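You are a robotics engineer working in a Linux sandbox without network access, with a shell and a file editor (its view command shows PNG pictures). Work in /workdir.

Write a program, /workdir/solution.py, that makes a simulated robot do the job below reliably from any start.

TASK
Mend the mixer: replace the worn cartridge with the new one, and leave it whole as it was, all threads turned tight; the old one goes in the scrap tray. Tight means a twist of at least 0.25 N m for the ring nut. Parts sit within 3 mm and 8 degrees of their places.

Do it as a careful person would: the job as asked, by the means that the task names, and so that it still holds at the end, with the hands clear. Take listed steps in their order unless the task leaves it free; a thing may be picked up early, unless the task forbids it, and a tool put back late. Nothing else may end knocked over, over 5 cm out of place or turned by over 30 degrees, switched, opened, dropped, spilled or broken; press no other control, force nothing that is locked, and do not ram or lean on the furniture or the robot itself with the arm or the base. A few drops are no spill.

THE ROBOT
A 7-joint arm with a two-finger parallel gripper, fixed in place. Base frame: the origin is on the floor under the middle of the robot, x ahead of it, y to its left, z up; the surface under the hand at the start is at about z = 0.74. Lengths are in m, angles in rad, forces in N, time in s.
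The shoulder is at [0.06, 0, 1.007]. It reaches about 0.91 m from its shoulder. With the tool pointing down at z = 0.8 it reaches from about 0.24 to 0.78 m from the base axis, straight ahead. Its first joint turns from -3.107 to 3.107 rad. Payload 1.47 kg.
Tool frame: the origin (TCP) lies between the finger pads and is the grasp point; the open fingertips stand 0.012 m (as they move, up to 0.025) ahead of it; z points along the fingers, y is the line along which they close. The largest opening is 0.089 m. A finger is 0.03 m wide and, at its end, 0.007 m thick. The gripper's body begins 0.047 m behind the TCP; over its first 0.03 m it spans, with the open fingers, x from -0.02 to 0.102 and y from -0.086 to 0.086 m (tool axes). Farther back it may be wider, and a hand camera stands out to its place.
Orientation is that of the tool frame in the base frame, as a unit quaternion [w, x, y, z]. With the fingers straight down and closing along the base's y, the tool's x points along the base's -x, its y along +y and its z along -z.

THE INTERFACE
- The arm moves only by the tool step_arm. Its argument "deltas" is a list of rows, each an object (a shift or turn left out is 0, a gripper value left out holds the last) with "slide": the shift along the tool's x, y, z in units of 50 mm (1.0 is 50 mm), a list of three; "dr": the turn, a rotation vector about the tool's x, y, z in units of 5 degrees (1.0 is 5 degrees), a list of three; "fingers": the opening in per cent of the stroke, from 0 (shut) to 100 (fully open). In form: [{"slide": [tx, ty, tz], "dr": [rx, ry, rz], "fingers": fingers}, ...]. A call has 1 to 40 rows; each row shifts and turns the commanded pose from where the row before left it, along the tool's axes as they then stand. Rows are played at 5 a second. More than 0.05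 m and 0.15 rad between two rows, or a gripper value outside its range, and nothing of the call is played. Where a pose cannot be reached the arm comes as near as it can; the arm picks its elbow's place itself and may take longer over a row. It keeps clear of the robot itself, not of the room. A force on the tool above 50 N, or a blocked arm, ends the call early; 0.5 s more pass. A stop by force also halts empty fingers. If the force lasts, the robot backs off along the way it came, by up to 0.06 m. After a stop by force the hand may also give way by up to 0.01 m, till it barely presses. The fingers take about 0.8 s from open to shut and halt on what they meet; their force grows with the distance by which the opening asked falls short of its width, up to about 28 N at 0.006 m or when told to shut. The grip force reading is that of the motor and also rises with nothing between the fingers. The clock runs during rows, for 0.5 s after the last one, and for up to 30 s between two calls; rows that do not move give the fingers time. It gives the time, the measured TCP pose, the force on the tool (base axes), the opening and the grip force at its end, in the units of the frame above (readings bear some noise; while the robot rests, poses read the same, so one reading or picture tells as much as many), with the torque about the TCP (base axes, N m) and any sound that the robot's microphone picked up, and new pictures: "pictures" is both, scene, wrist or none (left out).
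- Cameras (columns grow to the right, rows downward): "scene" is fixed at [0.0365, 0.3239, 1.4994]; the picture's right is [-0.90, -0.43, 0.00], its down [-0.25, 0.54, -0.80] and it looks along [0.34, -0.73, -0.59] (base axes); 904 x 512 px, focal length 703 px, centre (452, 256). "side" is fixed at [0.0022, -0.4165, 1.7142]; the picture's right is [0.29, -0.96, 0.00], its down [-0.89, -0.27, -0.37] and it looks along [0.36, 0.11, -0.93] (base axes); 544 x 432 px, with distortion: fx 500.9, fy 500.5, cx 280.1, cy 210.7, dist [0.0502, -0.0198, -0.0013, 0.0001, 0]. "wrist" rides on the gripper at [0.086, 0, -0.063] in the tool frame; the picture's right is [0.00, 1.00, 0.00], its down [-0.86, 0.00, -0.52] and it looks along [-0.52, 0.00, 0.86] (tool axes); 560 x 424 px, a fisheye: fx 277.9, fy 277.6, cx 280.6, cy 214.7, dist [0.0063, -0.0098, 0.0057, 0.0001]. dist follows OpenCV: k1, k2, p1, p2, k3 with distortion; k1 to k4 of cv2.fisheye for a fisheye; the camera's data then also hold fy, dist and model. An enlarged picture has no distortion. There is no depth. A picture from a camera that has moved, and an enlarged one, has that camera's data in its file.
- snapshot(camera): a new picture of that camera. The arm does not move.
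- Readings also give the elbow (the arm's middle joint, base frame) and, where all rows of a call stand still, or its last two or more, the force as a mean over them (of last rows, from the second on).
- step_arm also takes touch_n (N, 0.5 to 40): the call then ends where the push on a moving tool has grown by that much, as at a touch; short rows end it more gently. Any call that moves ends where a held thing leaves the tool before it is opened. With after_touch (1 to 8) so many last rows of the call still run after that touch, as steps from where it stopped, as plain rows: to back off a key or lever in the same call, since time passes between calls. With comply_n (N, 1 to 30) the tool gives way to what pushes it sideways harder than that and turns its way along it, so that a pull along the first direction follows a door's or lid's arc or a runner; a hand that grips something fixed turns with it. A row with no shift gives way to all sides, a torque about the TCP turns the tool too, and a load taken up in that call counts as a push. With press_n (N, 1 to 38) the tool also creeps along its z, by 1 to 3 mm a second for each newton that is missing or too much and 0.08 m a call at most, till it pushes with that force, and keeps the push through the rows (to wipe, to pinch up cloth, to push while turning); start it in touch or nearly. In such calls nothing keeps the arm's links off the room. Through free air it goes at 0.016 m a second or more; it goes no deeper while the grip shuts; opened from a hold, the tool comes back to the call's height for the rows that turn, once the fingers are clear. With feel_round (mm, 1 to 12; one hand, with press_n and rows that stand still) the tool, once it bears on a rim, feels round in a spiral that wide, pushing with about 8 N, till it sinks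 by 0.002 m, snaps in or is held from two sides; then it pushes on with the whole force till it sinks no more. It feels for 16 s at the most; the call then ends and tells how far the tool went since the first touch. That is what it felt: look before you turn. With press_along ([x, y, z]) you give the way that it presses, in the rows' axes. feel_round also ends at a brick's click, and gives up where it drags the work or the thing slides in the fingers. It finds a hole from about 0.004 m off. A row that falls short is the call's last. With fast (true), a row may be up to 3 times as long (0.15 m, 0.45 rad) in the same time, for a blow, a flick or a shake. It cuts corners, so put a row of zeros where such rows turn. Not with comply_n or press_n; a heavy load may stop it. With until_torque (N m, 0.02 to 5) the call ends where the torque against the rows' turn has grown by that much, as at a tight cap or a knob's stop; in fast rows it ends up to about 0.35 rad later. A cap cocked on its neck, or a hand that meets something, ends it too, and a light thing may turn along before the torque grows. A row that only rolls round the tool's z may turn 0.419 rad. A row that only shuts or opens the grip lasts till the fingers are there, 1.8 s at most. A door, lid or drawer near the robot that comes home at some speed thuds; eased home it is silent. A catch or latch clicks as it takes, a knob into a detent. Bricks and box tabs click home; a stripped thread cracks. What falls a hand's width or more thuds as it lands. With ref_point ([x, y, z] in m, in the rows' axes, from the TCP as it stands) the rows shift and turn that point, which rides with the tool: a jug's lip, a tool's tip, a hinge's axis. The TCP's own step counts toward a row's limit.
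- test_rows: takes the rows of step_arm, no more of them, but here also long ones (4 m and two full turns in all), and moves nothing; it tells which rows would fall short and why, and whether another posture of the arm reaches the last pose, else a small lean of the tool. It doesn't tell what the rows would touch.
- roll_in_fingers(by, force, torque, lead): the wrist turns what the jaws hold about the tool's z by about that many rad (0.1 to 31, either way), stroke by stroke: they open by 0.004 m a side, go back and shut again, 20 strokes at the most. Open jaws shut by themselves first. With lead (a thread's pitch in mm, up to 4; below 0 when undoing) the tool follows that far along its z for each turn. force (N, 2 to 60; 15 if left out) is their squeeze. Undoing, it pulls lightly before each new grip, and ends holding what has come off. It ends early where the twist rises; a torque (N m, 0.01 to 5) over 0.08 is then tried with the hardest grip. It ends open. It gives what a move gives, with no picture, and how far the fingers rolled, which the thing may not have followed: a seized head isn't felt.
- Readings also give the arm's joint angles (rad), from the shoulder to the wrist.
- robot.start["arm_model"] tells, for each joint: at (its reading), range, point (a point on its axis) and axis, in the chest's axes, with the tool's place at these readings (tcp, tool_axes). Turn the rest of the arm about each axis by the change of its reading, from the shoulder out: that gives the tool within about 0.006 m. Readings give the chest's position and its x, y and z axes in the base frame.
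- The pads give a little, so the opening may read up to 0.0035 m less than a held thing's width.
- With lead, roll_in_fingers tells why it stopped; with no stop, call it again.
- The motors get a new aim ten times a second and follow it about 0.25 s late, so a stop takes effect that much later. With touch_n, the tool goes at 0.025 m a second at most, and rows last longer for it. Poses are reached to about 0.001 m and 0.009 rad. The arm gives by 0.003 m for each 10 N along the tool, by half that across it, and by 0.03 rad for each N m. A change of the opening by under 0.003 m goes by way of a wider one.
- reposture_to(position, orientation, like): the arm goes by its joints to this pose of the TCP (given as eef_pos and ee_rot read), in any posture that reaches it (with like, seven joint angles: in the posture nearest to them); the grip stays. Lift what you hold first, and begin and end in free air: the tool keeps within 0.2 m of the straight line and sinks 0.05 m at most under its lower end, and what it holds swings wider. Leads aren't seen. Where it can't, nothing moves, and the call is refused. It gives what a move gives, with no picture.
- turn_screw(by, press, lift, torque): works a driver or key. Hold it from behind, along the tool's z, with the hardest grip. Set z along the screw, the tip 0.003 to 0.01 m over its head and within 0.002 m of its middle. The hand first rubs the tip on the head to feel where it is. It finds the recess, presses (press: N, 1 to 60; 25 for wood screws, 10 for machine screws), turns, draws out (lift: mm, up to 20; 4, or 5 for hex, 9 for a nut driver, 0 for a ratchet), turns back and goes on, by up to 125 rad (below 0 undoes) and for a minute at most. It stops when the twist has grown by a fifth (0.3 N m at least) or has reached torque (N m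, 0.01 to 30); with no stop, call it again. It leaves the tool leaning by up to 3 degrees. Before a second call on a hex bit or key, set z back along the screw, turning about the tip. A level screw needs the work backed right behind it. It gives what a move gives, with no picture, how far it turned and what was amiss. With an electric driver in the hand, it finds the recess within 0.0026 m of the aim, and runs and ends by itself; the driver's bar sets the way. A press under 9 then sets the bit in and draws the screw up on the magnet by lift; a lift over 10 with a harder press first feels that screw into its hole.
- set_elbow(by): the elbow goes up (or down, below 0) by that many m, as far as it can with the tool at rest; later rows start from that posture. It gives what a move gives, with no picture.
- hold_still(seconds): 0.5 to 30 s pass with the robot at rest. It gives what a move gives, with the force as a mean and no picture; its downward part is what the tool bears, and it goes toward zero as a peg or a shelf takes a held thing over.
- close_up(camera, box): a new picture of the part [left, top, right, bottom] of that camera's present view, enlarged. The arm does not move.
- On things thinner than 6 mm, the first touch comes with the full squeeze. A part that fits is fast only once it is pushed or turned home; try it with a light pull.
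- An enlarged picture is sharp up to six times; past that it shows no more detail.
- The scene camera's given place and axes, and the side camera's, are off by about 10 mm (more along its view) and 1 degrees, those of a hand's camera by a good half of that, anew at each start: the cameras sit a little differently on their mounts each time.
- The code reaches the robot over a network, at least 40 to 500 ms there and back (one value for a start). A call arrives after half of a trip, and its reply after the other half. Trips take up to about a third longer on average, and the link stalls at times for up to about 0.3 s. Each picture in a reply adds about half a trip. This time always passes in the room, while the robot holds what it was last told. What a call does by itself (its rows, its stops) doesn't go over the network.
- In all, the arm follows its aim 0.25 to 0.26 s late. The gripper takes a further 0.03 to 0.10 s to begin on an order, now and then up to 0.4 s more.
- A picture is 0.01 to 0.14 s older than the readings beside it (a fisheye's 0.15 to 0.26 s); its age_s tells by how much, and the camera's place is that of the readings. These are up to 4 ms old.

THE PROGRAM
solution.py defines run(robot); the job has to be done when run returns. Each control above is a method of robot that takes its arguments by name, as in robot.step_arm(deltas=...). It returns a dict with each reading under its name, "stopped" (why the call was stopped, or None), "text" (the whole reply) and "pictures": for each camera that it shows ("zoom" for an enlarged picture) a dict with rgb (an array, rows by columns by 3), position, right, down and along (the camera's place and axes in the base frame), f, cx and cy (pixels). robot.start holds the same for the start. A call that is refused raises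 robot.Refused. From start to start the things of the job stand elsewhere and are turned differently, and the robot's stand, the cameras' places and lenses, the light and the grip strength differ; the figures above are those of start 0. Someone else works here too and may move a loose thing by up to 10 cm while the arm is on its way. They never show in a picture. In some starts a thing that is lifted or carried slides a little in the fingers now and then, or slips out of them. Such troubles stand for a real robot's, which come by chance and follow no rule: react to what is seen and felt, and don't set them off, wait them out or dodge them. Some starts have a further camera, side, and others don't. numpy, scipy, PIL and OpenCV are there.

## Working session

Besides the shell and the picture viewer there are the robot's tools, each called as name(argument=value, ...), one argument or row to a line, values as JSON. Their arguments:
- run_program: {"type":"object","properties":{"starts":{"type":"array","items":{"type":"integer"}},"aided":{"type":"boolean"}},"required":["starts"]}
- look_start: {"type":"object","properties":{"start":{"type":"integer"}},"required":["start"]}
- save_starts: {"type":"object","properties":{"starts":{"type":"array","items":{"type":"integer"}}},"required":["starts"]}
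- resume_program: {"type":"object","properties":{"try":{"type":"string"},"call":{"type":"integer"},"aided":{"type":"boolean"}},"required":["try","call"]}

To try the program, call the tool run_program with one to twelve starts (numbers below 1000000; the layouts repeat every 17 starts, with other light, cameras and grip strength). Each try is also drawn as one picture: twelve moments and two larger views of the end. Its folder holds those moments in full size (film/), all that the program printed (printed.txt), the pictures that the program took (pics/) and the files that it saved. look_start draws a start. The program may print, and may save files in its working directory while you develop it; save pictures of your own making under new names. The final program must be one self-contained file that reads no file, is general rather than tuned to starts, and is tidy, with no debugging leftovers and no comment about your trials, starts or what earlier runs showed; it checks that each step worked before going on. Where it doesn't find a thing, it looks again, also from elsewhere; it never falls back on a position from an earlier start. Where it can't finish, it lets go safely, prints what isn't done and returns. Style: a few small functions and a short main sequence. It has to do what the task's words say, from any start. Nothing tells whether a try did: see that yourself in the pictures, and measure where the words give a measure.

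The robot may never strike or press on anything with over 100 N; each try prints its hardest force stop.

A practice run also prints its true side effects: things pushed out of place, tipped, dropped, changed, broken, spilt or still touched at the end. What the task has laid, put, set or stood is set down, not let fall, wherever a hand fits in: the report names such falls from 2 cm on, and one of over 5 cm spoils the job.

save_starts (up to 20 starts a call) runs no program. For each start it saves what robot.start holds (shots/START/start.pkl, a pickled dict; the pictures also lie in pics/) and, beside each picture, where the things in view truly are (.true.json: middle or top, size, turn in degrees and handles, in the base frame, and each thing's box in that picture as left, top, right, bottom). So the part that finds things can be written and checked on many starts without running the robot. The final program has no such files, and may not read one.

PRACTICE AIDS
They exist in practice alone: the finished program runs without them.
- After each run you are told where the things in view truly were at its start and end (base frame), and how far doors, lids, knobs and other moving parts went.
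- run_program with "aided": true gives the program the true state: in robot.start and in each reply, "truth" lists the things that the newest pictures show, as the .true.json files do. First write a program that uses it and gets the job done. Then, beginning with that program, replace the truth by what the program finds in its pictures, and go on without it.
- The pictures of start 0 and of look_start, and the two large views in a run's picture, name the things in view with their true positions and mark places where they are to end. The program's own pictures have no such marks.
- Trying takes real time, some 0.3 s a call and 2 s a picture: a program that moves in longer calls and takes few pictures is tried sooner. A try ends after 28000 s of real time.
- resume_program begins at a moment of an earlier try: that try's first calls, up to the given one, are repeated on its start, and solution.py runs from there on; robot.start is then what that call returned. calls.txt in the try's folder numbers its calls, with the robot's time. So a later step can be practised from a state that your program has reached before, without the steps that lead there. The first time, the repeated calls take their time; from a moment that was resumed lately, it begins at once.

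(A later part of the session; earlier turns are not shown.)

```bash
cd /workdir && cat src/a_head.py src/b_vision.py
```

```text
"""Replace the cartridge of a mixer tap.

Handle, dome and ring nut come off and are parked on the mat, the worn cartridge goes
into the scrap tray, the new one goes in, and the parts go back on in reverse order.
Lengths are in m and angles in rad; a yaw is the heading of a thing's (or the tool's) x.
"""
import re
from collections import namedtuple

import cv2
import numpy as np
from scipy.optimize import least_squares
from scipy.spatial.transform import Rotation

UP = np.array([0.0, 0.0, 1.0])
TRIES = 6


class Setback(Exception):
    """Something did not work; the step may be tried again."""


def wrap(angle):
    return (angle + np.pi) % (2 * np.pi) - np.pi


def heading(yaw):
    return np.array([np.cos(yaw), np.sin(yaw), 0.0])


def turn(vector):
    return Rotation.from_rotvec(vector).as_matrix()


def apart(a, b):
    """Distance on the table's plane."""
    return np.linalg.norm((np.asarray(a) - b)[..., :2], axis=-1)


# ---------------------------------------------------------------- pictures

ANY = (-9, 9)
COLOURS = {  # bounds on the logarithms of red / blue, green / the other two, and brightness
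    "mat": ((-0.46, -0.16), (0.005, 0.13), (-1.5, -0.2)),
    "wood": ((0.28, 0.95), (-0.16, 0.19), ANY),
    "brass": ((0.7, 9), (0.2, 9), (-1.0, 9)),
    "red": ((0.17, 9), (-9, -0.09), ANY),
    "blue": ((-9, -0.45), (-9, 0.06), ANY),
    "indigo": ((-9, -0.15), (-9, -0.035), ANY),
    "silver": ((-0.13, 0.2), (-0.06, 0.06), (-0.6, 9)),
}
SOFTNESS = (0.025, 0.01, 0.08)
MAT_RGB = np.array([0.42, 0.51, 0.56])  # as a share of white

# An outline is a level box with rounded corners (a circle by default) that has the colour
# inside, or with sign -1 outside. A pattern is a thing's outlines, the width of the cells
# in which it is sought, and the turn after which it looks the same (0 if it is round).
Outline = namedtuple("Outline", "colour height radius box offset sign", defaults=((0, 0), (0, 0), 1))
Pattern = namedtuple("Pattern", "outlines cell period least_score")
Found = namedtuple("Found", "score place yaw")

BOARD = Pattern([Outline("wood", 0.012, 0.047), Outline("mat", 0.012, 0.052, sign=-1)], 0.008, 0, 0.36)
DOT_HEIGHT = 0.0276
DOTS = Pattern([Outline("red", DOT_HEIGHT, 0.0017, offset=(0, 0.004)),
                Outline("indigo", DOT_HEIGHT, 0.0017, offset=(0, -0.004))], 0.0008, 2 * np.pi, 0.55)
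DOME_TOP = Pattern([Outline("silver", 0.0295, 0.014, sign=-1),
                    Outline("silver", 0.023, 0.0255)], 0.0012, 0, 0.5)
NUT_TOP = Pattern([Outline("brass", 0.017, 0.013, sign=-1), Outline("brass", 0.017, 0.024)], 0.0012, 0, 0.5)
NEW_BODY = Pattern([Outline("blue", 0.002, 0.0175), Outline("silver", 0.040, 0.012),
                    Outline("silver", 0.057, 0.012)], 0.0012, 0, 0.27)
WORN_BODY = Pattern([Outline("wood", 0.002, 0.0175), Outline("wood", 0.040, 0.0175)], 0.0012, 0, 0.3)
TRAY_RIM = Pattern([Outline("red", 0.028, 0.01, box=(0.035, 0.045))], 0.002, np.pi, 0.4)


def grid(centre, half, cell):
    """A level square of points round a centre; its rows go along y, its columns along x."""
    n = int(np.ceil(half / cell))
    x, y = np.meshgrid(*[np.arange(-n, n + 1) * cell] * 2)
    return centre + np.dstack([x, y, np.zeros_like(x)])


def project(camera, points):
    """The pixels at which a camera shows points of the base frame."""
    x, y, z = ((points - camera["position"]) @ camera[axis] for axis in ("right", "down", "along"))
    k = camera.get("dist")
    if camera.get("model") == "fisheye":
        r = np.hypot(x, y) + 1e-9
        angle = np.arctan2(r, z)
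        scale = angle * np.polyval([*k[3::-1], 1], angle ** 2) / r
    else:
        scale = 1 / np.maximum(z, 1e-3)
        if k is not None:
            scale = scale * np.polyval([k[1], k[0], 1], np.minimum((x * x + y * y) * scale ** 2, 1))
    return np.stack([camera["cx"] + camera["f"] * x * scale,
                     camera["cy"] + camera.get("fy", camera["f"]) * y * scale], -1)


def resample(camera, image, points):
    """An image's values at a 2-d array of points; NaN where they lie outside of it."""
    pixels = (project(camera, points) - 0.5).astype(np.float32)
    return cv2.remap(image, pixels, None, cv2.INTER_LINEAR, borderValue=(np.nan,) * 3)


def brightest_white(rgb):
    """The colour of the picture's brightest fifth, which is taken to be white."""
    pixels = rgb[::3, ::3].reshape(-1, 3).astype(float)
    pixels = pixels[pixels.max(1) < 250]
    level = pixels.min(1)
    return np.median(pixels[level >= np.percentile(level, 80)], 0)


class View:
    """A picture with its colours balanced."""

    def __init__(self, camera, white=None):
        self.camera = camera
        self.rgb = cv2.GaussianBlur(camera["rgb"].astype(np.float32), (0, 0), 0.8)
        white = brightest_white(camera["rgb"]) if white is None else white
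        r, g, b = np.log(self.rgb / white + 0.03).astype(np.float32).transpose(2, 0, 1)
        self.tones = np.dstack([r - b, g - (r + b) / 2, (r + g + b) / 3])

    def shows(self, colour, points):
        """How well each point has a colour, from 0 to 1; 0 outside the picture."""
        tones = resample(self.camera, self.tones, points)
        low, high = np.array(COLOURS[colour]).T
        inside = np.minimum(tones - low, high - tones) / SOFTNESS
        return np.nan_to_num(0.5 + 0.5 * np.tanh(inside.min(-1) / 2)).astype(np.float32)

    def match(self, pattern, near, reach, cell, soft, yaws, allowed):
        """The best fit of a pattern whose foot stands level with near and within reach of it."""
        size = max(np.hypot(*o.box) + np.hypot(*o.offset) + o.radius for o in pattern.outlines) + 3 * soft
        places, patch = grid(near, reach, cell), grid(np.zeros(3), size, cell)
        half = (len(places) + len(patch) - 2.5) / 2 * cell
        plans = [self.shows(o.colour, grid(near + o.height * UP, half, cell)) for o in pattern.outlines]
        best, mask = Found(0, near, 0), allowed(places)
        for yaw in yaws:
            local = (patch @ turn(yaw * UP))[..., :2]
            fits = [cv2.matchTemplate(plan, edge_filter(o, local, soft), cv2.TM_CCORR)
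                    for o, plan in zip(pattern.outlines, plans)]
            scores = mask * np.prod(np.maximum(fits, 0), 0) ** (1 / len(fits))
            if scores.max() > best.score:
                best = Found(scores.max(), places.reshape(-1, 3)[scores.argmax()], yaw)
        return best

    def find(self, pattern, near, reach, allowed=lambda places: 1):
        """Where a pattern is, sought first roughly and then finely; None if it is not there."""
        cell, steps = pattern.cell, 24
        yaws = np.arange(steps) * pattern.period / steps if pattern.period else [0]
        rough = self.match(pattern, near, reach, cell, 1.5 * cell, yaws, allowed)
        if rough.score < pattern.least_score:
            return None
        yaws = rough.yaw + np.linspace(-1, 1, 41) * pattern.period / steps if pattern.period else [0]
        fine = self.match(pattern, rough.place, 2 * cell, cell / 8, cell, yaws, allowed)
        return fine._replace(score=rough.score)


def box_distance(points, half):
    """Signed distance of 2-d points from the edge of a box round the origin."""
    beyond = np.abs(points) - half
    return np.linalg.norm(np.maximum(beyond, 0), axis=-1) + np.minimum(beyond.max(-1), 0)


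def edge_filter(outline, points, soft):
    """Weights that give the mean just inside an outline less the mean just outside it."""
    depth = outline.sign * (outline.radius - box_distance(points - outline.offset, outline.box)) / soft
    weights = depth * np.exp(-depth ** 2 / 2)
    inner, outer = np.maximum(weights, 0), np.maximum(-weights, 0)
    return (inner / inner.sum() - outer / outer.sum()).astype(np.float32)


def cartridge_yaw(view, foot):
    """The heading of the two white marks on the new cartridge's shoulder; None if none shows."""
    angles = np.radians(np.arange(360))
    ring = np.array([[foot + r * heading(a) + 0.040 * UP for a in angles] for r in (0.0140, 0.0148, 0.0156)])
    blue = view.shows("blue", ring).mean(0)
    blue = np.mean([np.roll(blue, shift) for shift in range(-4, 5)], 0)
    marks = np.maximum(np.minimum(np.roll(blue, 12), np.roll(blue, -12)) - blue, 0).reshape(2, 180).sum(0)
    weights = marks * (np.abs(wrap(2 * (angles[:180] - angles[marks.argmax()]))) < 0.3)
    return np.angle(weights @ np.exp(2j * angles[:180])) / 2 if marks.max() > 0.2 else None
```

```bash
cd /workdir && cat src/c_arm.py src/d_bench.py
```

```text
# ---------------------------------------------------------------- the arm and its camera

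SHOULDER = np.array([0.06, 0.0, 0.0])
FULL_OPENING = 0.0889
ROLL_LIMIT = 2.7


def down(yaw):
    """The orientation of the tool pointing down."""
    return turn(yaw * UP) @ np.diag([1.0, -1.0, -1.0])


def yaw_of(rot):
    return np.arctan2(rot[1, 0] + rot[0, 1], rot[0, 0] - rot[1, 1])


def bearing(place):
    """The heading of a place from the shoulder."""
    return np.arctan2(place[..., 1], place[..., 0] - SHOULDER[0])


def roll_at(place, yaw):
    """The angle of the last joint with the elbow up and the tool pointing down."""
    return wrap(bearing(place) - yaw)


def tip_length(opening):
    """How far the fingertips stand ahead of the TCP."""
    return np.sqrt(0.055 ** 2 - (opening / 2 - 0.009) ** 2) - 0.030


def row(start, end):
    """The row of step_arm that leads from one pose to another."""
    (pos, rot), (to_pos, to_rot) = start, end
    return {"slide": (rot.T @ (to_pos - pos) / 0.05).tolist(),
            "dr": (Rotation.from_matrix(rot.T @ to_rot).as_rotvec(degrees=True) / 5).tolist()}


class Arm:
    """Moves in the base frame, with the tool pointing down."""

    def __init__(self, robot):
        self.robot, self.now = robot, robot.start
        self.aim = self.pos, self.rot  # estimate of the pose that the robot was last told
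        self.grip = None
        self.snapped = False  # whether the latest snap or pop heard was a snap

    @property
    def pos(self):
        return np.array(self.now["eef_pos"])

    @property
    def rot(self):
        return Rotation.from_quat(np.roll(self.now["ee_rot"], -1)).as_matrix()

    @property
    def yaw(self):
        return yaw_of(self.aim[1])

    def reachable(self, pos):
        """The point itself, or the highest one below it that the tool can reach."""
        level = self.robot.start["chest position"][2] - 0.247
        room = np.sqrt(max(0.644 ** 2 - (apart(pos, SHOULDER) - 0.076) ** 2, 0.05 ** 2))
        return np.array([pos[0], pos[1], min(pos[2], level + room)])

    def play(self, rows, **options):
        """Play rows; tells whether they ran to their end."""
        for first in range(0, len(rows), 40):
            self.now = self.robot.step_arm(deltas=rows[first:first + 40], **options)
            for sound in re.findall("snap|pop", str(self.now.get("heard"))):
                self.snapped = sound == "snap"
            if self.now["stopped"]:
                break
        trust = 1 if self.now["stopped"] or "press_n" in options else 0.5
        pos, rot = self.aim
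        self.aim = (pos + trust * (self.pos - pos),
                    rot @ turn(trust * Rotation.from_matrix(rot.T @ self.rot).as_rotvec()))
        if self.grip and self.now["opening"] < self.grip.part.width - 0.005:
            part, self.grip = self.grip.part, None
            raise Setback(f"the {part.name} slipped out of the fingers")
        return not self.now["stopped"]

    def move(self, pos, yaw=None, step=0.03, **options):
        """Move in a line, rolling the way that keeps the last joint in its range."""
        start, rot = self.aim
        yaw = self.yaw if yaw is None else yaw
        roll = self.now["joint angles"][6]
        roll += wrap(roll_at(start, self.yaw) - roll)
        swing = wrap(bearing(pos) - bearing(start)) + roll - roll_at(pos, yaw)
        lean = Rotation.from_matrix(rot @ down(self.yaw).T).as_rotvec()
        count = int(max(np.linalg.norm(pos - start) / step, (abs(swing) + np.linalg.norm(lean)) / 0.135)) + 1
        poses = [self.aim] + [(self.reachable(start + t * (pos - start)),
                               turn((1 - t) * lean) @ down(self.yaw + t * swing))
                              for t in np.arange(1, count + 1) / count]
        if max(np.linalg.norm(b[0] - a[0]) for a, b in zip(poses, poses[1:])) > 0.049 and step > 0.002:
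            return self.move(pos, yaw, step / 2, **options)
        self.aim = poses[-1]
        return self.play([row(a, b) for a, b in zip(poses, poses[1:])], **options)

    def go(self, pos, yaw=None, step=0.03):
        """Move through free air and make sure of having arrived."""
        yaw = self.yaw if yaw is None else yaw
        self.move(pos, yaw, step)
        if np.linalg.norm(self.pos - self.reachable(pos)) > 0.007 or abs(wrap(yaw_of(self.rot) - yaw)) > 0.05:
            raise Setback(f"the hand did not get to {np.round(pos, 3)}")

    def settle(self, pos, yaw=None):
        """Go to a pose and correct what is left of the error sideways."""
        yaw = self.yaw if yaw is None else yaw
        for _ in range(4):
            self.go(pos, yaw)
            if apart(self.pos, pos) < 0.0007:
                return

    def level(self, z):
        """The point at a height over or under the tool."""
        return np.array([*self.aim[0][:2], z])

    def lower(self, z, force):
        """Go down until the tool bears on something with a force; False if it gets to z instead."""
        for _ in range(TRIES):
            if self.move(self.level(z), step=0.002, touch_n=5) and self.now["force"][2] < 2:
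                return False
            self.play([{}] * 6, press_n=force)
            if self.now["force"][2] > force / 2:
                return True
        return False

    def spin(self, angle, rise=0.0, step=0.3, **options):
        """Roll the tool, clockwise as seen from above; tells whether it went all the way."""
        count = int(np.ceil(abs(angle) / step))
        pos, rot = self.aim
        self.aim = pos + rise * UP, rot @ turn(angle * UP)
        return self.play([row((pos, rot), (pos + rise / count * UP, rot @ turn(angle / count * UP)))] * count,
                         **options)

    def fingers(self, opening):
        """Shut or open the fingers, which lets go of what they held; gives the opening reached."""
        self.grip = None
        self.play([{"fingers": min(100, 100 * opening / FULL_OPENING)}, {}, {}])
        return self.now["opening"]

    def raise_elbow(self):
        """Bring the elbow back over the arm if it has swung aside, where it would cost reach."""
        if abs(self.now["joint angles"][2]) > 0.5:
            like = [float(bearing(self.pos)), 0.2, 0, 1.6, 0, 1.4, float(roll_at(self.pos, self.yaw))]
            try:
                self.now = self.robot.reposture_to(position=self.now["eef_pos"],
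                                                   orientation=self.now["ee_rot"], like=like)
                self.aim = self.pos, self.rot
            except self.robot.Refused:
                pass


def corrected(camera, rot, error):
    """A hand camera's data with the error of its mount (shift and turn, tool axes) taken out."""
    twist = turn(rot @ error[3:])
    axes = {axis: twist @ camera[axis] for axis in ("right", "down", "along")}
    return dict(camera, position=camera["position"] + rot @ error[:3], **axes)


class Eye:
    """The wrist camera."""

    def __init__(self, arm):
        self.arm, self.white, self.error = arm, None, np.zeros(6)
        self.first = arm.now["pictures"]["wrist"], arm.pos, arm.rot

    def look(self, point=None, radius=None):
        """A new picture: the whole of it, or enlarged round a point."""
        arm = self.arm
        arm.play([{}])
        if point is None:
            camera = arm.robot.snapshot(camera="wrist")["pictures"]["wrist"]
        else:
            camera = arm.robot.close_up(camera="wrist", box=self.box(point, radius))["pictures"]["zoom"]
        return View(corrected(camera, arm.rot, self.error), self.white)

    def box(self, point, radius):
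        """The part of the present picture that shows the surroundings of a point."""
        camera, pos, rot = self.first
        point = pos + rot @ self.arm.rot.T @ (point - self.arm.pos)
        size = np.array(camera["rgb"].shape[1::-1])
        half = int(np.clip(camera["f"] * radius / np.linalg.norm(point - camera["position"]), 45, 160))
        centre = np.clip(project(camera, point).astype(int), half, size - half)
        return [*(centre - half).tolist(), *(centre + half).tolist()]

    def balance(self, view, mixer):
        """Take the colour balance from the mat round the mixer."""
        points = grid(mixer, 0.15, 0.005)
        colours = resample(view.camera, view.rgb, points)[apart(points, mixer) > 0.07]
        self.white = np.nanmedian(colours, 0) / MAT_RGB


# ---------------------------------------------------------------- the parts and the bench

# width: between the fingers; hold: height of the fingertips over the part's foot when gripped;
# seat, rim: height of its foot over the table when fitted, and where it can first meet the mixer;
# top, probe: height at which fingertips of that opening meet the fitted part;
# flats: the turn between two ways of gripping it (0 if it is round).
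Part = namedtuple("Part", "name pattern width hold seat rim top probe flats radius height lever")
HANDLE = Part("handle", DOTS, 0.0375, 0.004, 0.120, 0.138, 0.1467, 0, np.pi, 0.019, 0.035, 0.072)
DOME = Part("dome", DOME_TOP, 0.0545, 0.003, 0.088, 0.106, 0.1167, 0.03, 0, 0.028, 0.029, 0)
NUT = Part("ring nut", NUT_TOP, 0.048, 0.003, 0.089, 0.106, 0.106, 0.03, 0, 0.024, 0.017, 0)
WORN = Part("worn cartridge", WORN_BODY, 0.0238, 0.0425, 0.063, 0.101, 0.138, 0, 0, 0.018, 0.075, 0)
NEW = Part("new cartridge", NEW_BODY, 0.009, 0.059, 0.063, 0.101, 0.138, 0, np.pi / 2, 0.018, 0.075, 0)

TABLE_GUESS = 0.74
TRAVEL_HEIGHT, SURVEY_HEIGHT = 0.22, 0.28  # of the TCP over the table
FINGER_PLAY = 0.018  # how much wider than a part the fingers open
SLIDE_ROOM = 0.016  # how far a part may have slid down in the fingers
LOW, WALL = 0.035, 9.0  # heights taken for unknown things on the mat and beside it
ALL_YAWS = np.arange(16) * np.pi / 8


def footprint(place, yaw, radius, length, top):
    """Points round a disc that is drawn out along a heading, each with the height of its top."""
    points = [place + along * heading(yaw) + radius * heading(angle)
              for along in np.arange(0, length + 0.01, 0.012) for angle in ALL_YAWS]
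    return np.array(points) * [1, 1, 0] + top * UP


def hand_boxes(part):
    """Fingers, knuckles and body of the hand at a part: underside, middle along x, half sizes."""
    half = (part.width + FINGER_PLAY) / 2
    return [(part.hold, 0, (0.016, half + 0.02)),
            (part.hold + 0.03, 0, (0.022, half + 0.04)),
            (part.hold + 0.066, 0.033, (0.077, 0.086))]


class Bench:
    """What stands where: the mixer, the mat, the tray and the parts on the mat."""

    def __init__(self, mixer, yaw, views):
        self.mixer, self.yaw = mixer, yaw
        self.tray, self.lying = None, {}
        cells = grid(mixer, 0.42, 0.005)
        mat = np.max([view.shows("mat", cells) for view in views], 0) > 0.5
        mat = cv2.morphologyEx(cv2.medianBlur(mat.astype(np.uint8), 3), cv2.MORPH_OPEN, np.ones((3, 3)))
        labels = cv2.connectedComponents(mat, connectivity=4)[1]
        near = labels[(apart(cells, mixer) < 0.14) & (mat > 0)]
        if near.size < 500:
            raise Setback("the mat round the mixer was not seen")
        mat = (labels == np.bincount(near).argmax()) & (apart(cells, mixer) > 0.06)
        outside = np.ones(mat.shape, np.uint8)
        cv2.fillConvexPoly(outside, cv2.convexHull(cv2.findNonZero(mat.astype(np.uint8))), 0)
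        self.beyond = cv2.distanceTransform(outside, cv2.DIST_L2, 5) * 0.005
        self.spots = cells[::3, ::3][mat[::3, ::3]]
        cells, mat, beyond = cells[::2, ::2] * [1, 1, 0], mat[::2, ::2], self.beyond[::2, ::2]
        self.obstacles = np.vstack([cells[~mat & (beyond < 0.012)] + LOW * UP,
                                    cells[np.abs(beyond - 0.034) < 0.007] + WALL * UP,
                                    footprint(mixer, yaw, 0.028, 0, WORN.top),
                                    footprint(mixer, yaw, 0.013, 0.1, 0.1)])

    def on_mat(self, places):
        """Whether places lie on the mat, or just beside it, and clear of the mixer."""
        index = np.rint((places - self.mixer) / 0.005).astype(int) + len(self.beyond) // 2
        index = np.clip(index, 0, len(self.beyond) - 1)
        return (self.beyond[index[..., 1], index[..., 0]] < 0.03) & (apart(places, self.mixer) > 0.045)

    def clearance(self, part, boxes, places, yaw):
        """At each place, the least distance of some boxes from all that stands as high as they."""
        others = [footprint(found.place, found.yaw, other.radius, other.lever, other.height)
                  for other, found in self.lying.items() if other is not part]
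        points = np.vstack([self.obstacles, *others])
        room = np.full(len(places), 1.0)
        for underside, middle, half in boxes:
            local = (points[points[:, 2] > underside] - places[:, None]) @ turn(yaw * UP)
            room = np.minimum(room, box_distance(local[..., :2] - (middle, 0), half).min(1))
        return room

    def best_pose(self, part, boxes, places, yaws, costs=0):
        """The place and tool yaw, out of some, that leave most room, and that room."""
        poses = []
        for yaw in yaws:
            room = self.clearance(part, boxes, places, yaw)
            roll = np.maximum(np.abs(roll_at(places, yaw)), abs(roll_at(self.mixer, yaw)))
            worth = np.minimum(room, 0.03) - costs - 0.001 * roll - (roll > ROLL_LIMIT)
            best = worth.argmax()
            poses.append((worth[best], places[best], yaw, room[best]))
        return max(poses, key=lambda pose: pose[0])[1:]

    def grip_pose(self, part, found):
        """Where to grip a part on the mat."""
        yaws = found.yaw + np.arange(0, 6.2, part.flats) if part.flats else ALL_YAWS
        if part is HANDLE:
            yaws = [yaw for yaw in yaws if abs(roll_at(self.mixer, self.yaw + yaw - found.yaw)) < ROLL_LIMIT]
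        return self.best_pose(part, hand_boxes(part), found.place[None], yaws)[:2]

    def parking_boxes(self, grip):
        part = grip.part
        own = (0, np.cos(grip.yaw) * part.lever / 2, (part.radius + part.lever / 2, part.radius))
        return hand_boxes(part) + [own]

    def parking_pose(self, grip):
        """A free spot for the held part, near the mixer and well within reach."""
        costs = 0.02 * apart(self.spots, self.mixer) + np.maximum(apart(self.spots, SHOULDER) - 0.66, 0) \
            + np.maximum(0.33 - apart(self.spots, SHOULDER), 0)
        place, yaw, room = self.best_pose(grip.part, self.parking_boxes(grip), self.spots, ALL_YAWS, costs)
        if room < 0:
            raise Setback(f"there is no free spot for the {grip.part.name}")
        return place, yaw

    def still_free(self, view, grip, place, yaw):
        """Note the things that a picture shows round a parking spot; tells whether they leave room."""
        cells = grid(place, 0.06 + grip.part.lever / 2, 0.005)
        colours = ("blue", "red") if grip.part is HANDLE else ("blue", "red", "brass", "silver")
        taken = np.max([view.shows(colour, cells) for colour in colours], 0) > 0.7
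        taken = cv2.erode(taken.astype(np.uint8), np.ones((2, 2))) > 0
        self.obstacles = np.vstack([self.obstacles, cells[taken] * [1, 1, 0] + LOW * UP])
        return self.clearance(grip.part, self.parking_boxes(grip), place[None], yaw)[0] > -0.002

    def tray_pose(self, tray):
        """Where to stand the worn cartridge in the tray."""
        shifts = grid(np.zeros(3), 1, 0.5).reshape(-1, 3) * [0.012, 0.022, 0]
        places = tray.place + shifts @ turn(-tray.yaw * UP)
        costs = 0.05 * apart(places, tray.place) + np.maximum(apart(places, SHOULDER) - 0.69, 0)
        return self.best_pose(WORN, hand_boxes(WORN), places, ALL_YAWS, costs)[:2]


def mixer_guesses(pictures):
    """Places where the cameras show a wooden board on the mat, the best agreed on first."""
    centre = SHOULDER + TABLE_GUESS * UP
    finds = [View(camera).find(BOARD, centre, 0.75, lambda places: apart(places, centre) < 0.75)
             for camera in pictures]
    finds = [found for found in finds if found]
    finds.sort(key=lambda a: -a.score - sum(b.score for b in finds if apart(a.place, b.place) < 0.07))
    return [found.place for found in finds]


def find_mixer(arm, eye):
    """Bring the hand over the mixer and give its rough place."""
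    pictures = list(arm.robot.start["pictures"].values())
    for direction in (0, 0.7, 1.4, -0.7, -1.4, None):
        for guess in mixer_guesses(pictures):
            arm.raise_elbow()
            arm.go(guess - 0.05 * heading(bearing(guess)) + (SURVEY_HEIGHT + 0.03) * UP, bearing(guess))
            view = eye.look()
            board = view.find(BOARD, guess, 0.1)
            if board:
                eye.balance(view, board.place)
                foot = board.place + HANDLE.seat * UP
                handle = eye.look(foot + DOT_HEIGHT * UP, 0.08).find(DOTS, foot, 0.06)
                if handle:
                    return handle.place - HANDLE.seat * UP
                eye.white = None
        if direction is not None:
            arm.go(SHOULDER + 0.36 * heading(direction) + (TABLE_GUESS + 0.38) * UP, direction)
            pictures = [eye.look().camera, arm.robot.snapshot(camera="scene")["pictures"]["scene"]]
    raise Setback("the mixer was not found")


def dots_of(mixer, yaw):
    """The red and the blue dot of the fitted handle."""
    middle = mixer + (HANDLE.seat + DOT_HEIGHT) * UP
    return middle + np.outer([1, -1], 0.004 * heading(yaw + np.pi / 2))


def calibrate(sightings, guess, height_doubt):
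    """The camera's error, and the mixer's place and yaw, that explain sightings of the dots."""
    def misses(x):
        dots, out = dots_of(x[6:9], x[9]), []
        for camera, rot, seen in sightings:
            scale = np.linalg.norm(dots[0] - camera["position"]) / camera["f"]
            out.append((project(corrected(camera, rot, x[:6]), dots) - project(camera, seen)) * scale)
        return np.r_[np.ravel(out) / 0.0002, x[:3] / 0.006, x[3:6] / 0.01, (x[8] - guess[2]) / height_doubt]

    red, blue = sightings[0][2]
    start = [*np.zeros(6), *guess, np.arctan2(*(red - blue)[1::-1]) - np.pi / 2]
    fit = least_squares(misses, start, loss="soft_l1", f_scale=2, x_scale=0.001)
    if np.median(np.abs(fit.fun)) > 2:
        raise Setback("the pictures of the handle do not agree")
    return fit.x[:6], fit.x[6:9], fit.x[9]


def feel_top(arm, mixer, part, force):
    """How much higher than when fitted a part stands on the mixer; None if it is not there."""
    arm.fingers(part.probe)
    expected = mixer + (part.top + tip_length(part.probe)) * UP
    arm.settle(expected + 0.04 * UP)
    touched = arm.lower(expected[2] - (0.012 if force is None else 0.003), force or 10)
    excess = arm.pos[2] - expected[2]
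    arm.go(expected + 0.04 * UP, step=0.01)
    return excess if touched else None


def survey(arm, eye):
    """Find the mixer, calibrate the wrist camera on its handle, and map the mat."""
    eye.error, eye.white = np.zeros(6), None
    guess = find_mixer(arm, eye)
    arm.raise_elbow()
    sightings, wide = [], []
    for roll, height in [(roll, SURVEY_HEIGHT) for roll in (2.3, 0.8, -0.8, -2.3)] \
            + [(roll, TRAVEL_HEIGHT - 0.015) for roll in (-2.0, 0, 2.0)]:
        arm.go(guess + height * UP, bearing(guess) - roll)
        view = eye.look(dots_of(guess, 0)[0], 0.04)
        handle = view.find(DOTS, guess + HANDLE.seat * UP, 0.035)
        if handle:
            sightings.append((view.camera, arm.rot, dots_of(handle.place - HANDLE.seat * UP, handle.yaw)))
        if height == SURVEY_HEIGHT:
            wide.append((eye.look().camera, arm.rot))
    if len(sightings) < 5:
        raise Setback("the handle was not seen from enough sides")
    _, mixer, _ = calibrate(sightings, guess, 0.01)
    excess = feel_top(arm, mixer, HANDLE, None)
    if excess is None:
        raise Setback("the handle was not felt")
    eye.error, mixer, yaw = calibrate(sightings, mixer + excess * UP, 0.0001)
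    views = [View(corrected(camera, rot, eye.error), eye.white) for camera, rot in wide]
    bench = Bench(mixer, yaw, views)
    bench.tray = best_find(bench, views, TRAY_RIM)
    bench.lying[NEW] = best_find(bench, views, NEW_BODY) or Found(0, bench.spots[0], 0)
    return bench


def find_on_mat(bench, view, pattern, near, reach):
    """A thing on the mat, within reach of a place; None if the picture doesn't show it."""
    found = view.find(pattern, near, reach, bench.on_mat)
    if found and pattern is NEW_BODY:
        yaw = cartridge_yaw(view, found.place)
        return None if yaw is None else found._replace(yaw=yaw)
    return found


def best_find(bench, views, pattern):
    """The clearest sight of a thing anywhere on the mat in some pictures, or None."""
    low, high = bench.spots.min(0), bench.spots.max(0)
    finds = [find_on_mat(bench, view, pattern, (low + high) / 2, (high - low).max() / 2 + 0.02) for view in views]
    return max(filter(None, finds), key=lambda found: found.score, default=None)
```

```bash
cd /workdir && cat src/e_job.py dev/harness.py dev/build.sh
```

```text
# ---------------------------------------------------------------- the job

Grip = namedtuple("Grip", "part offset yaw")  # the part's foot in tool axes; its yaw less the tool's
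PITCH = 0.0015
STROKE = 4.4  # the hand's turn for one grip of the nut
THREAD_LENGTH = 0.0044
TIGHT = 0.25  # N m
SEAT_TOLERANCE = 0.0015


class Job:
    def __init__(self, arm, eye, bench):
        self.arm, self.eye, self.bench = arm, eye, bench
        self.mixer = bench.mixer

    def rise(self):
        self.arm.go(self.arm.level(self.mixer[2] + TRAVEL_HEIGHT))

    def travel(self, place, yaw, height=TRAVEL_HEIGHT):
        """Go over a place. Wide turns are made over the mixer, where the hand has room all round."""
        arm = self.arm
        if arm.pos[2] < self.mixer[2] + TRAVEL_HEIGHT - 0.01:
            self.rise()
        arm.raise_elbow()
        if abs(roll_at(self.mixer, yaw) - roll_at(self.mixer, arm.yaw)) > 0.25:
            if apart(arm.pos, self.mixer) > 0.01:
                arm.go(self.mixer + height * UP)
            arm.go(self.mixer + height * UP, yaw)
        arm.go(place + height * UP, yaw)

    def scan(self, pattern):
        """Seek a thing all over the mat: from over the mixer, then from beside it."""
        for shift, rolls in ((0, (2.3, 0.8, -0.8, -2.3)), (0.07, (-2.6, -1.55, -0.5, 0.5, 1.55, 2.6))):
            for roll in rolls:
                yaw = bearing(self.mixer) - roll
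                self.travel(self.mixer - shift * heading(yaw), yaw, SURVEY_HEIGHT)
                found = best_find(self.bench, [self.eye.look()], pattern)
                if found:
                    return found
        return None

    def visit(self, name, pattern, known, choose_pose):
        """Go over a thing on the mat, following it if it has been moved; gives it and the pose."""
        for _ in range(TRIES):
            known = known or self.scan(pattern)
            if not known:
                break
            place, yaw = choose_pose(known)
            self.travel(place, yaw)
            found = find_on_mat(self.bench, self.eye.look(known.place, 0.14), pattern, known.place, 0.11)
            if found and apart(found.place, known.place) < 0.007:
                period = pattern.period or np.pi
                if abs(wrap((found.yaw - known.yaw) * 2 * np.pi / period)) * period / (2 * np.pi) < 0.2:
                    return found, place, yaw
            known = found
        raise Setback(f"the {name} was not found")

    def close_on(self, part):
        if abs(self.arm.fingers(0) - part.width) > 0.0025:
            raise Setback(f"the {part.name} is not between the fingers as it should be")

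    def grasp(self, part, foot, part_yaw, yaw):
        """Come down round a part from straight above, and grip it."""
        arm = self.arm
        target = foot + (part.hold + tip_length(part.width)) * UP
        arm.settle(target + 0.022 * UP, yaw)
        for _ in range(2):
            if arm.move(target, yaw, step=0.004, touch_n=7):
                break
        if arm.pos[2] > target[2] + 0.003:
            raise Setback(f"the fingers met something on their way to the {part.name}")
        self.close_on(part)
        return Grip(part, arm.rot.T @ (foot - arm.pos) * [1, 0, 1], wrap(part_yaw - yaw_of(arm.rot)))

    def lift(self, grip):
        arm, z = self.arm, self.arm.pos[2]
        arm.grip = grip
        arm.go(arm.level(z + 0.012), step=0.003)
        arm.go(arm.level(z + 0.05), step=0.012)
        self.rise()

    def pick_from_mat(self, part):
        arm, bench = self.arm, self.bench
        arm.fingers(part.width + FINGER_PLAY)
        known, _, yaw = self.visit(part.name, part.pattern, bench.lying.pop(part),
                                   lambda found: bench.grip_pose(part, found))
        bench.lying[part] = known
        arm.go(known.place + (part.hold + tip_length(part.width) + 0.055) * UP)
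        view = self.eye.look(known.place + part.height * 0.6 * UP, 0.045)
        found = find_on_mat(bench, view, part.pattern, known.place, 0.015)
        if not found:
            raise Setback(f"the {part.name} is no longer where it was")
        if part.flats:
            yaw += wrap((found.yaw - yaw) * 2 * np.pi / part.flats) * part.flats / (2 * np.pi)
        self.lift(self.grasp(part, found.place, found.yaw, yaw))

    def pick_from_mixer(self, part):
        arm, bench = self.arm, self.bench
        yaw = self.mixer_yaw(0)
        self.travel(self.mixer, bearing(self.mixer) - STROKE / 2 if part is NUT else yaw)
        excess = feel_top(arm, self.mixer, part, 6)
        if excess is None:
            bench.lying[part] = None
            raise Setback(f"the {part.name} is not on the mixer")
        arm.fingers(part.width + FINGER_PLAY)
        grip = self.grasp(part, self.mixer + (part.seat + excess) * UP, bench.yaw, arm.yaw)
        if part is NUT:
            self.unscrew()
        self.lift(grip)

    def mixer_yaw(self, offset):
        """A tool yaw along the spout, forward or back, plus an offset, that the wrist allows."""
        yaw = self.bench.yaw + offset
        return yaw if abs(roll_at(self.mixer, yaw)) < ROLL_LIMIT else yaw + np.pi

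    def pick(self, part):
        """Take up a part from where it was last known to be."""
        if part in self.bench.lying:
            self.pick_from_mat(part)
        else:
            self.pick_from_mixer(part)

    def over(self, foot, yaw):
        """The TCP's place that brings the held part's foot to a point."""
        return foot - down(yaw) @ self.arm.grip.offset

    def let_go(self):
        self.arm.fingers(self.arm.grip.part.width + FINGER_PLAY)
        self.arm.go(self.arm.level(self.arm.pos[2] + 0.045), step=0.015)

    def set_down(self, place):
        """Lower the held part until it stands, and let go."""
        arm = self.arm
        target = self.over(place, arm.yaw)
        arm.go(target + (SLIDE_ROOM + 0.004) * UP)
        if not arm.lower(target[2] - 0.008, 4) or arm.pos[2] > target[2] + SLIDE_ROOM:
            raise Setback(f"the {arm.grip.part.name} did not come to stand")
        self.let_go()

    def park(self):
        """Stand the held part on a free spot of the mat."""
        grip = self.arm.grip
        for _ in range(TRIES):
            place, yaw = self.bench.parking_pose(grip)
            self.travel(place, yaw)
            if self.bench.still_free(self.eye.look(), grip, place, yaw):
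                self.bench.lying[grip.part] = Found(1, place, yaw + grip.yaw if grip.part.flats else 0)
                return self.set_down(place)
        raise Setback(f"no spot was free for the {grip.part.name}")

    def remove(self, part):
        """Take a part off the mixer and park it."""
        if not self.arm.grip:
            self.pick(part)
        self.park()

    def scrap(self):
        """Take the worn cartridge out and stand it in the tray."""
        bench = self.bench
        if not self.arm.grip:
            self.pick(WORN)
        bench.tray, place, _ = self.visit("scrap tray", TRAY_RIM, bench.tray, bench.tray_pose)
        bench.lying[WORN] = Found(1, place, 0)
        self.set_down(place + 0.004 * UP)
        self.rise()
        if not self.eye.look(place + 0.03 * UP, 0.07).find(WORN_BODY, place + 0.004 * UP, 0.012):
            raise Setback("the worn cartridge does not show in the tray")

    def insert(self):
        """Bring the held part onto its place on the mixer, feeling for the way in, and let go."""
        arm, grip = self.arm, self.arm.grip
        part, yaw = grip.part, self.mixer_yaw(-grip.yaw if grip.part.flats else 0)
        self.travel(self.mixer, yaw)
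        self.bench.lying.pop(part, None)
        home = self.over(self.mixer + (part.seat + THREAD_LENGTH * (part is NUT)) * UP, yaw)
        above = self.over(self.mixer + (part.rim + SLIDE_ROOM) * UP, yaw)
        slack = SLIDE_ROOM if part is NEW else 0.002  # a cartridge that deep is in the bore
        arm.snapped = False
        for _ in range(3):
            arm.settle(above, yaw)
            arm.lower(home[2] - 0.005, 6)
            if not arm.snapped and arm.pos[2] > home[2] + slack:
                arm.play([{}] * 4, press_n=10, feel_round=5)
            if arm.snapped or arm.pos[2] < home[2] + max(slack, 0.011):
                return self.let_go()
            arm.go(arm.level(above[2]), step=0.01)
        raise Setback(f"the {part.name} does not go onto the mixer")

    def install(self, part):
        """Fit a part, push it home with the fingertips, and make sure that it is seated."""
        arm = self.arm
        if arm.grip or (part not in self.bench.lying and self.stands_on_mixer(part)):
            self.remove(part)
        self.pick_from_mat(part)
        self.insert()
        if part is NUT:
            self.screw_on()
        excess = feel_top(arm, self.mixer, part, 10)
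        if excess is None or abs(excess) > SEAT_TOLERANCE:
            raise Setback(f"the {part.name} is not seated")
        if part in (DOME, HANDLE) and not arm.snapped:
            raise Setback(f"the {part.name} has not snapped on")

    def stands_on_mixer(self, part):
        self.travel(self.mixer, self.mixer_yaw(0))
        if feel_top(self.arm, self.mixer, part, 6) is None:
            self.bench.lying[part] = None
        return part not in self.bench.lying

    def regrip_nut(self, z, roll):
        """Open, wind the hand back to a roll of the last joint, and grip the nut again."""
        arm = self.arm
        arm.fingers(NUT.width + FINGER_PLAY)
        arm.spin(roll - roll_at(self.mixer, arm.yaw), step=0.4)
        arm.settle(np.array([*self.mixer[:2], z]))
        self.close_on(NUT)

    def unscrew(self):
        """Turn the gripped nut back, stroke by stroke, until it follows a light pull."""
        arm, z = self.arm, self.arm.pos[2]
        rise = PITCH * STROKE / (2 * np.pi)
        for stroke in range(1, 13):
            arm.spin(-STROKE, rise)
            if arm.move(arm.level(arm.pos[2] + 0.006), step=0.001, touch_n=5):
                return
            self.regrip_nut(z + min(stroke * rise, THREAD_LENGTH), STROKE / 2)
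        raise Setback("the ring nut does not come off")

    def screw_on(self):
        """Run the nut down its thread and tighten it."""
        arm = self.arm
        seated = self.mixer[2] + NUT.seat + NUT.hold + tip_length(NUT.width)
        z = seated + THREAD_LENGTH
        for _ in range(12):
            self.regrip_nut(z, -STROKE / 2)
            ran_freely = arm.spin(STROKE, step=0.2, press_n=4, until_torque=TIGHT)
            z = max(arm.pos[2], seated)
            if not ran_freely and self.tighten(seated):
                arm.fingers(NUT.width + FINGER_PLAY)
                return arm.go(arm.level(seated + 0.045), step=0.015)
        raise Setback("the ring nut does not get tight")

    def tighten(self, z):
        """Turn on in small steps until the fingers slip; tells whether the twist was high enough."""
        self.regrip_nut(z, -0.7)
        twists = []
        for _ in range(28):
            self.arm.spin(0.05)
            twists.append(self.arm.now["torque"][2])
        return np.convolve(twists, np.ones(4) / 4, "valid").max() > 1.25 * TIGHT

    def recover(self):
        """After a setback: free the fingers unless they hold a part, and get clear."""
        arm = self.arm
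        if not arm.grip:
            arm.fingers(arm.now["opening"] + FINGER_PLAY)
        arm.move(arm.level(max(arm.pos[2], self.mixer[2] + TRAVEL_HEIGHT)), step=0.012)

    def attempt(self, step, *args):
        """Do a step, beginning it anew after setbacks; tells whether it is done."""
        for _ in range(TRIES):
            try:
                step(*args)
                return True
            except (Setback, self.arm.robot.Refused) as setback:
                print("Setback:", setback)
                self.recover()
        return False

    def stand_clear(self):
        if self.arm.grip:
            self.park()
        self.travel(self.mixer, self.arm.yaw, SURVEY_HEIGHT)


def run(robot):
    arm = Arm(robot)
    eye = Eye(arm)
    for _ in range(3):
        try:
            job = Job(arm, eye, survey(arm, eye))
            break
        except (Setback, robot.Refused) as setback:
            print("Setback:", setback)
            arm.move(arm.level(max(arm.pos[2], TABLE_GUESS + SURVEY_HEIGHT)))
    else:
        print("Not done: the mixer could not be measured, so nothing was touched.")
        return
    steps = [("take off the handle", job.remove, HANDLE),
             ("take off the dome", job.remove, DOME),
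             ("unscrew the ring nut", job.remove, NUT),
             ("put the worn cartridge in the scrap tray", job.scrap),
             ("put in the new cartridge", job.install, NEW),
             ("screw the ring nut tight", job.install, NUT),
             ("put on the dome", job.install, DOME),
             ("put on the handle", job.install, HANDLE)]
    while steps and job.attempt(*steps[0][1:]):
        steps.pop(0)
    job.attempt(job.stand_clear)
    print("Not done: " + "; ".join(step[0] for step in steps) if steps else "The mixer is mended.")


# ======== development harness (not part of the program) ========
import builtins as _b, json as _json, inspect as _ins
_log = open('log.txt', 'w'); _truth = {}; _n = [0]
np.set_printoptions(precision=4, suppress=True, linewidth=200)
def _p(*a): _b.print(*a, file=_log, flush=True)
def print(*a): _b.print(*a); _p('PRINT', *a)
def _who():
    return '>'.join(f.function for f in _ins.stack(0)[::-1] if f.function in ('survey','find_mixer','feel_top','scan','visit','grasp','lift','set_down','park','scrap','insert','unscrew','screw_on','tighten','recover','travel','let_go','pick_from_mat','pick_from_mixer'))
class _Spy:
    def __init__(s, robot):
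        s._r = robot; s.start = robot.start; s.Refused = robot.Refused; s._note(robot.start)
    def _note(s, r):
        for t in r.get('truth') or []: _truth[t['name']] = dict(t, n=_n[0])
    def __getattr__(s, name):
        def call(**k):
            r = getattr(s._r, name)(**k); _n[0] += 1; s._note(r)
            if name in ('snapshot', 'close_up'):
                _p('PIC', _json.dumps({'tag': _who(), 'n': _n[0], 'truth': {n: t for n, t in _truth.items() if any(w in n for w in ('cartridge','dome','mixer','nut','scrap','leaflet'))}}))
            else:
                R = Rotation.from_quat(np.roll(r['ee_rot'], -1)).as_matrix()
                _p('  #%d' % _n[0], name[:4], _who(), *[a for a in k if a not in ('deltas','position','orientation','like')], 't%.0f' % r['t'], r['eef_pos'], 'y%.1f' % np.degrees(yaw_of(R)), 'F', r['force'], 'T', r['torque'][2], 'o', r['opening'], 'j', r['joint angles'][2], r['joint angles'][6], r.get('heard', ''), (r['stopped'] or '')[:70])
            return r
        return call
_NAMES = {id(DOTS): 'mixer handle', id(DOME_TOP): 'dome cover', id(NUT_TOP): 'ring nut', id(NEW_BODY): 'new cartridge', id(WORN_BODY): 'worn cartridge', id(TRAY_RIM): 'scrap', id(BOARD): 'board'}
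def _where(name):
    t = _truth[name]; yaw = np.radians(t['yaw']); p = np.array(t.get('centre') or t['top'])
    return (p - 0.036 * heading(yaw) if name == 'mixer handle' else p), yaw, t.get('tilt')
_find = View.find
def _spy_find(self, pattern, near, reach, *a):
    f = _find(self, pattern, near, reach, *a); name = _NAMES.get(id(pattern), '?'); e = ''
    if f and name in _truth:
        p, y, tilt = _where(name); yy = cartridge_yaw(self, f.place) if name == 'new cartridge' else f.yaw if pattern.period else None
        e = 'err %.1f' % (apart(p, f.place) * 1000) + ('' if yy is None else ' yaw %.1f' % np.degrees(wrap(2 * (yy - y)) / 2))
    _p('FIND', _n[0], name, 'reach %.3f' % reach, 'none' if not f else '%.2f %s' % (f.score, f.place), e)
    return f
View.find = _spy_find
_cal = calibrate
def calibrate(*a):
    o = _cal(*a); _p('CAL', len(a[0]), o[0] * 1000, o[1], '%.1f' % np.degrees(o[2])); return o
_feel = feel_top
def feel_top(arm, m, part, force):
    o = _feel(arm, m, part, force); _p('FEEL', part.name, force, o if o is None else '%.1f' % (o * 1000), arm.snapped); return o
_best = Bench.best_pose
def _spy_best(self, part, boxes, places, yaws, costs=0):
    o = _best(self, part, boxes, places, yaws, costs)
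    _p('POSE', part.name, len(places), np.round((o[0] - self.mixer) @ turn(self.yaw * UP), 3)[:2], 'yaw %.0f room %.3f' % (np.degrees(wrap(o[1] - self.yaw)), o[2]))
    if len(places) > 100 and part is HANDLE:
        im = np.zeros((420, 420, 3), np.uint8)
        for pts, col in ((self.spots, (80, 80, 0)), (self.obstacles[self.obstacles[:, 2] < 0.05], (0, 255, 255)), (self.obstacles[self.obstacles[:, 2] > 0.05], (0, 0, 255)), (o[0][None], (255, 255, 255))):
            for q in (pts - self.mixer) @ turn(self.yaw * UP): cv2.circle(im, (int(210 + q[0] * 500), int(210 - q[1] * 500)), 2, col, -1)
        cv2.imwrite('map.png', im)
    return o
Bench.best_pose = _spy_best
_run = run
def run(robot):
    _run(_Spy(robot))
#!/bin/bash
cd /workdir; cat src/[a-e]_*.py > clean.py
if [ "$1" = final ]; then cp clean.py solution.py; else cat clean.py dev/harness.py $1 > solution.py; fi
python3 -c "import runpy;runpy.run_path('clean.py')" && python3 -m pyflakes clean.py 2>/dev/null; wc -l clean.py
```

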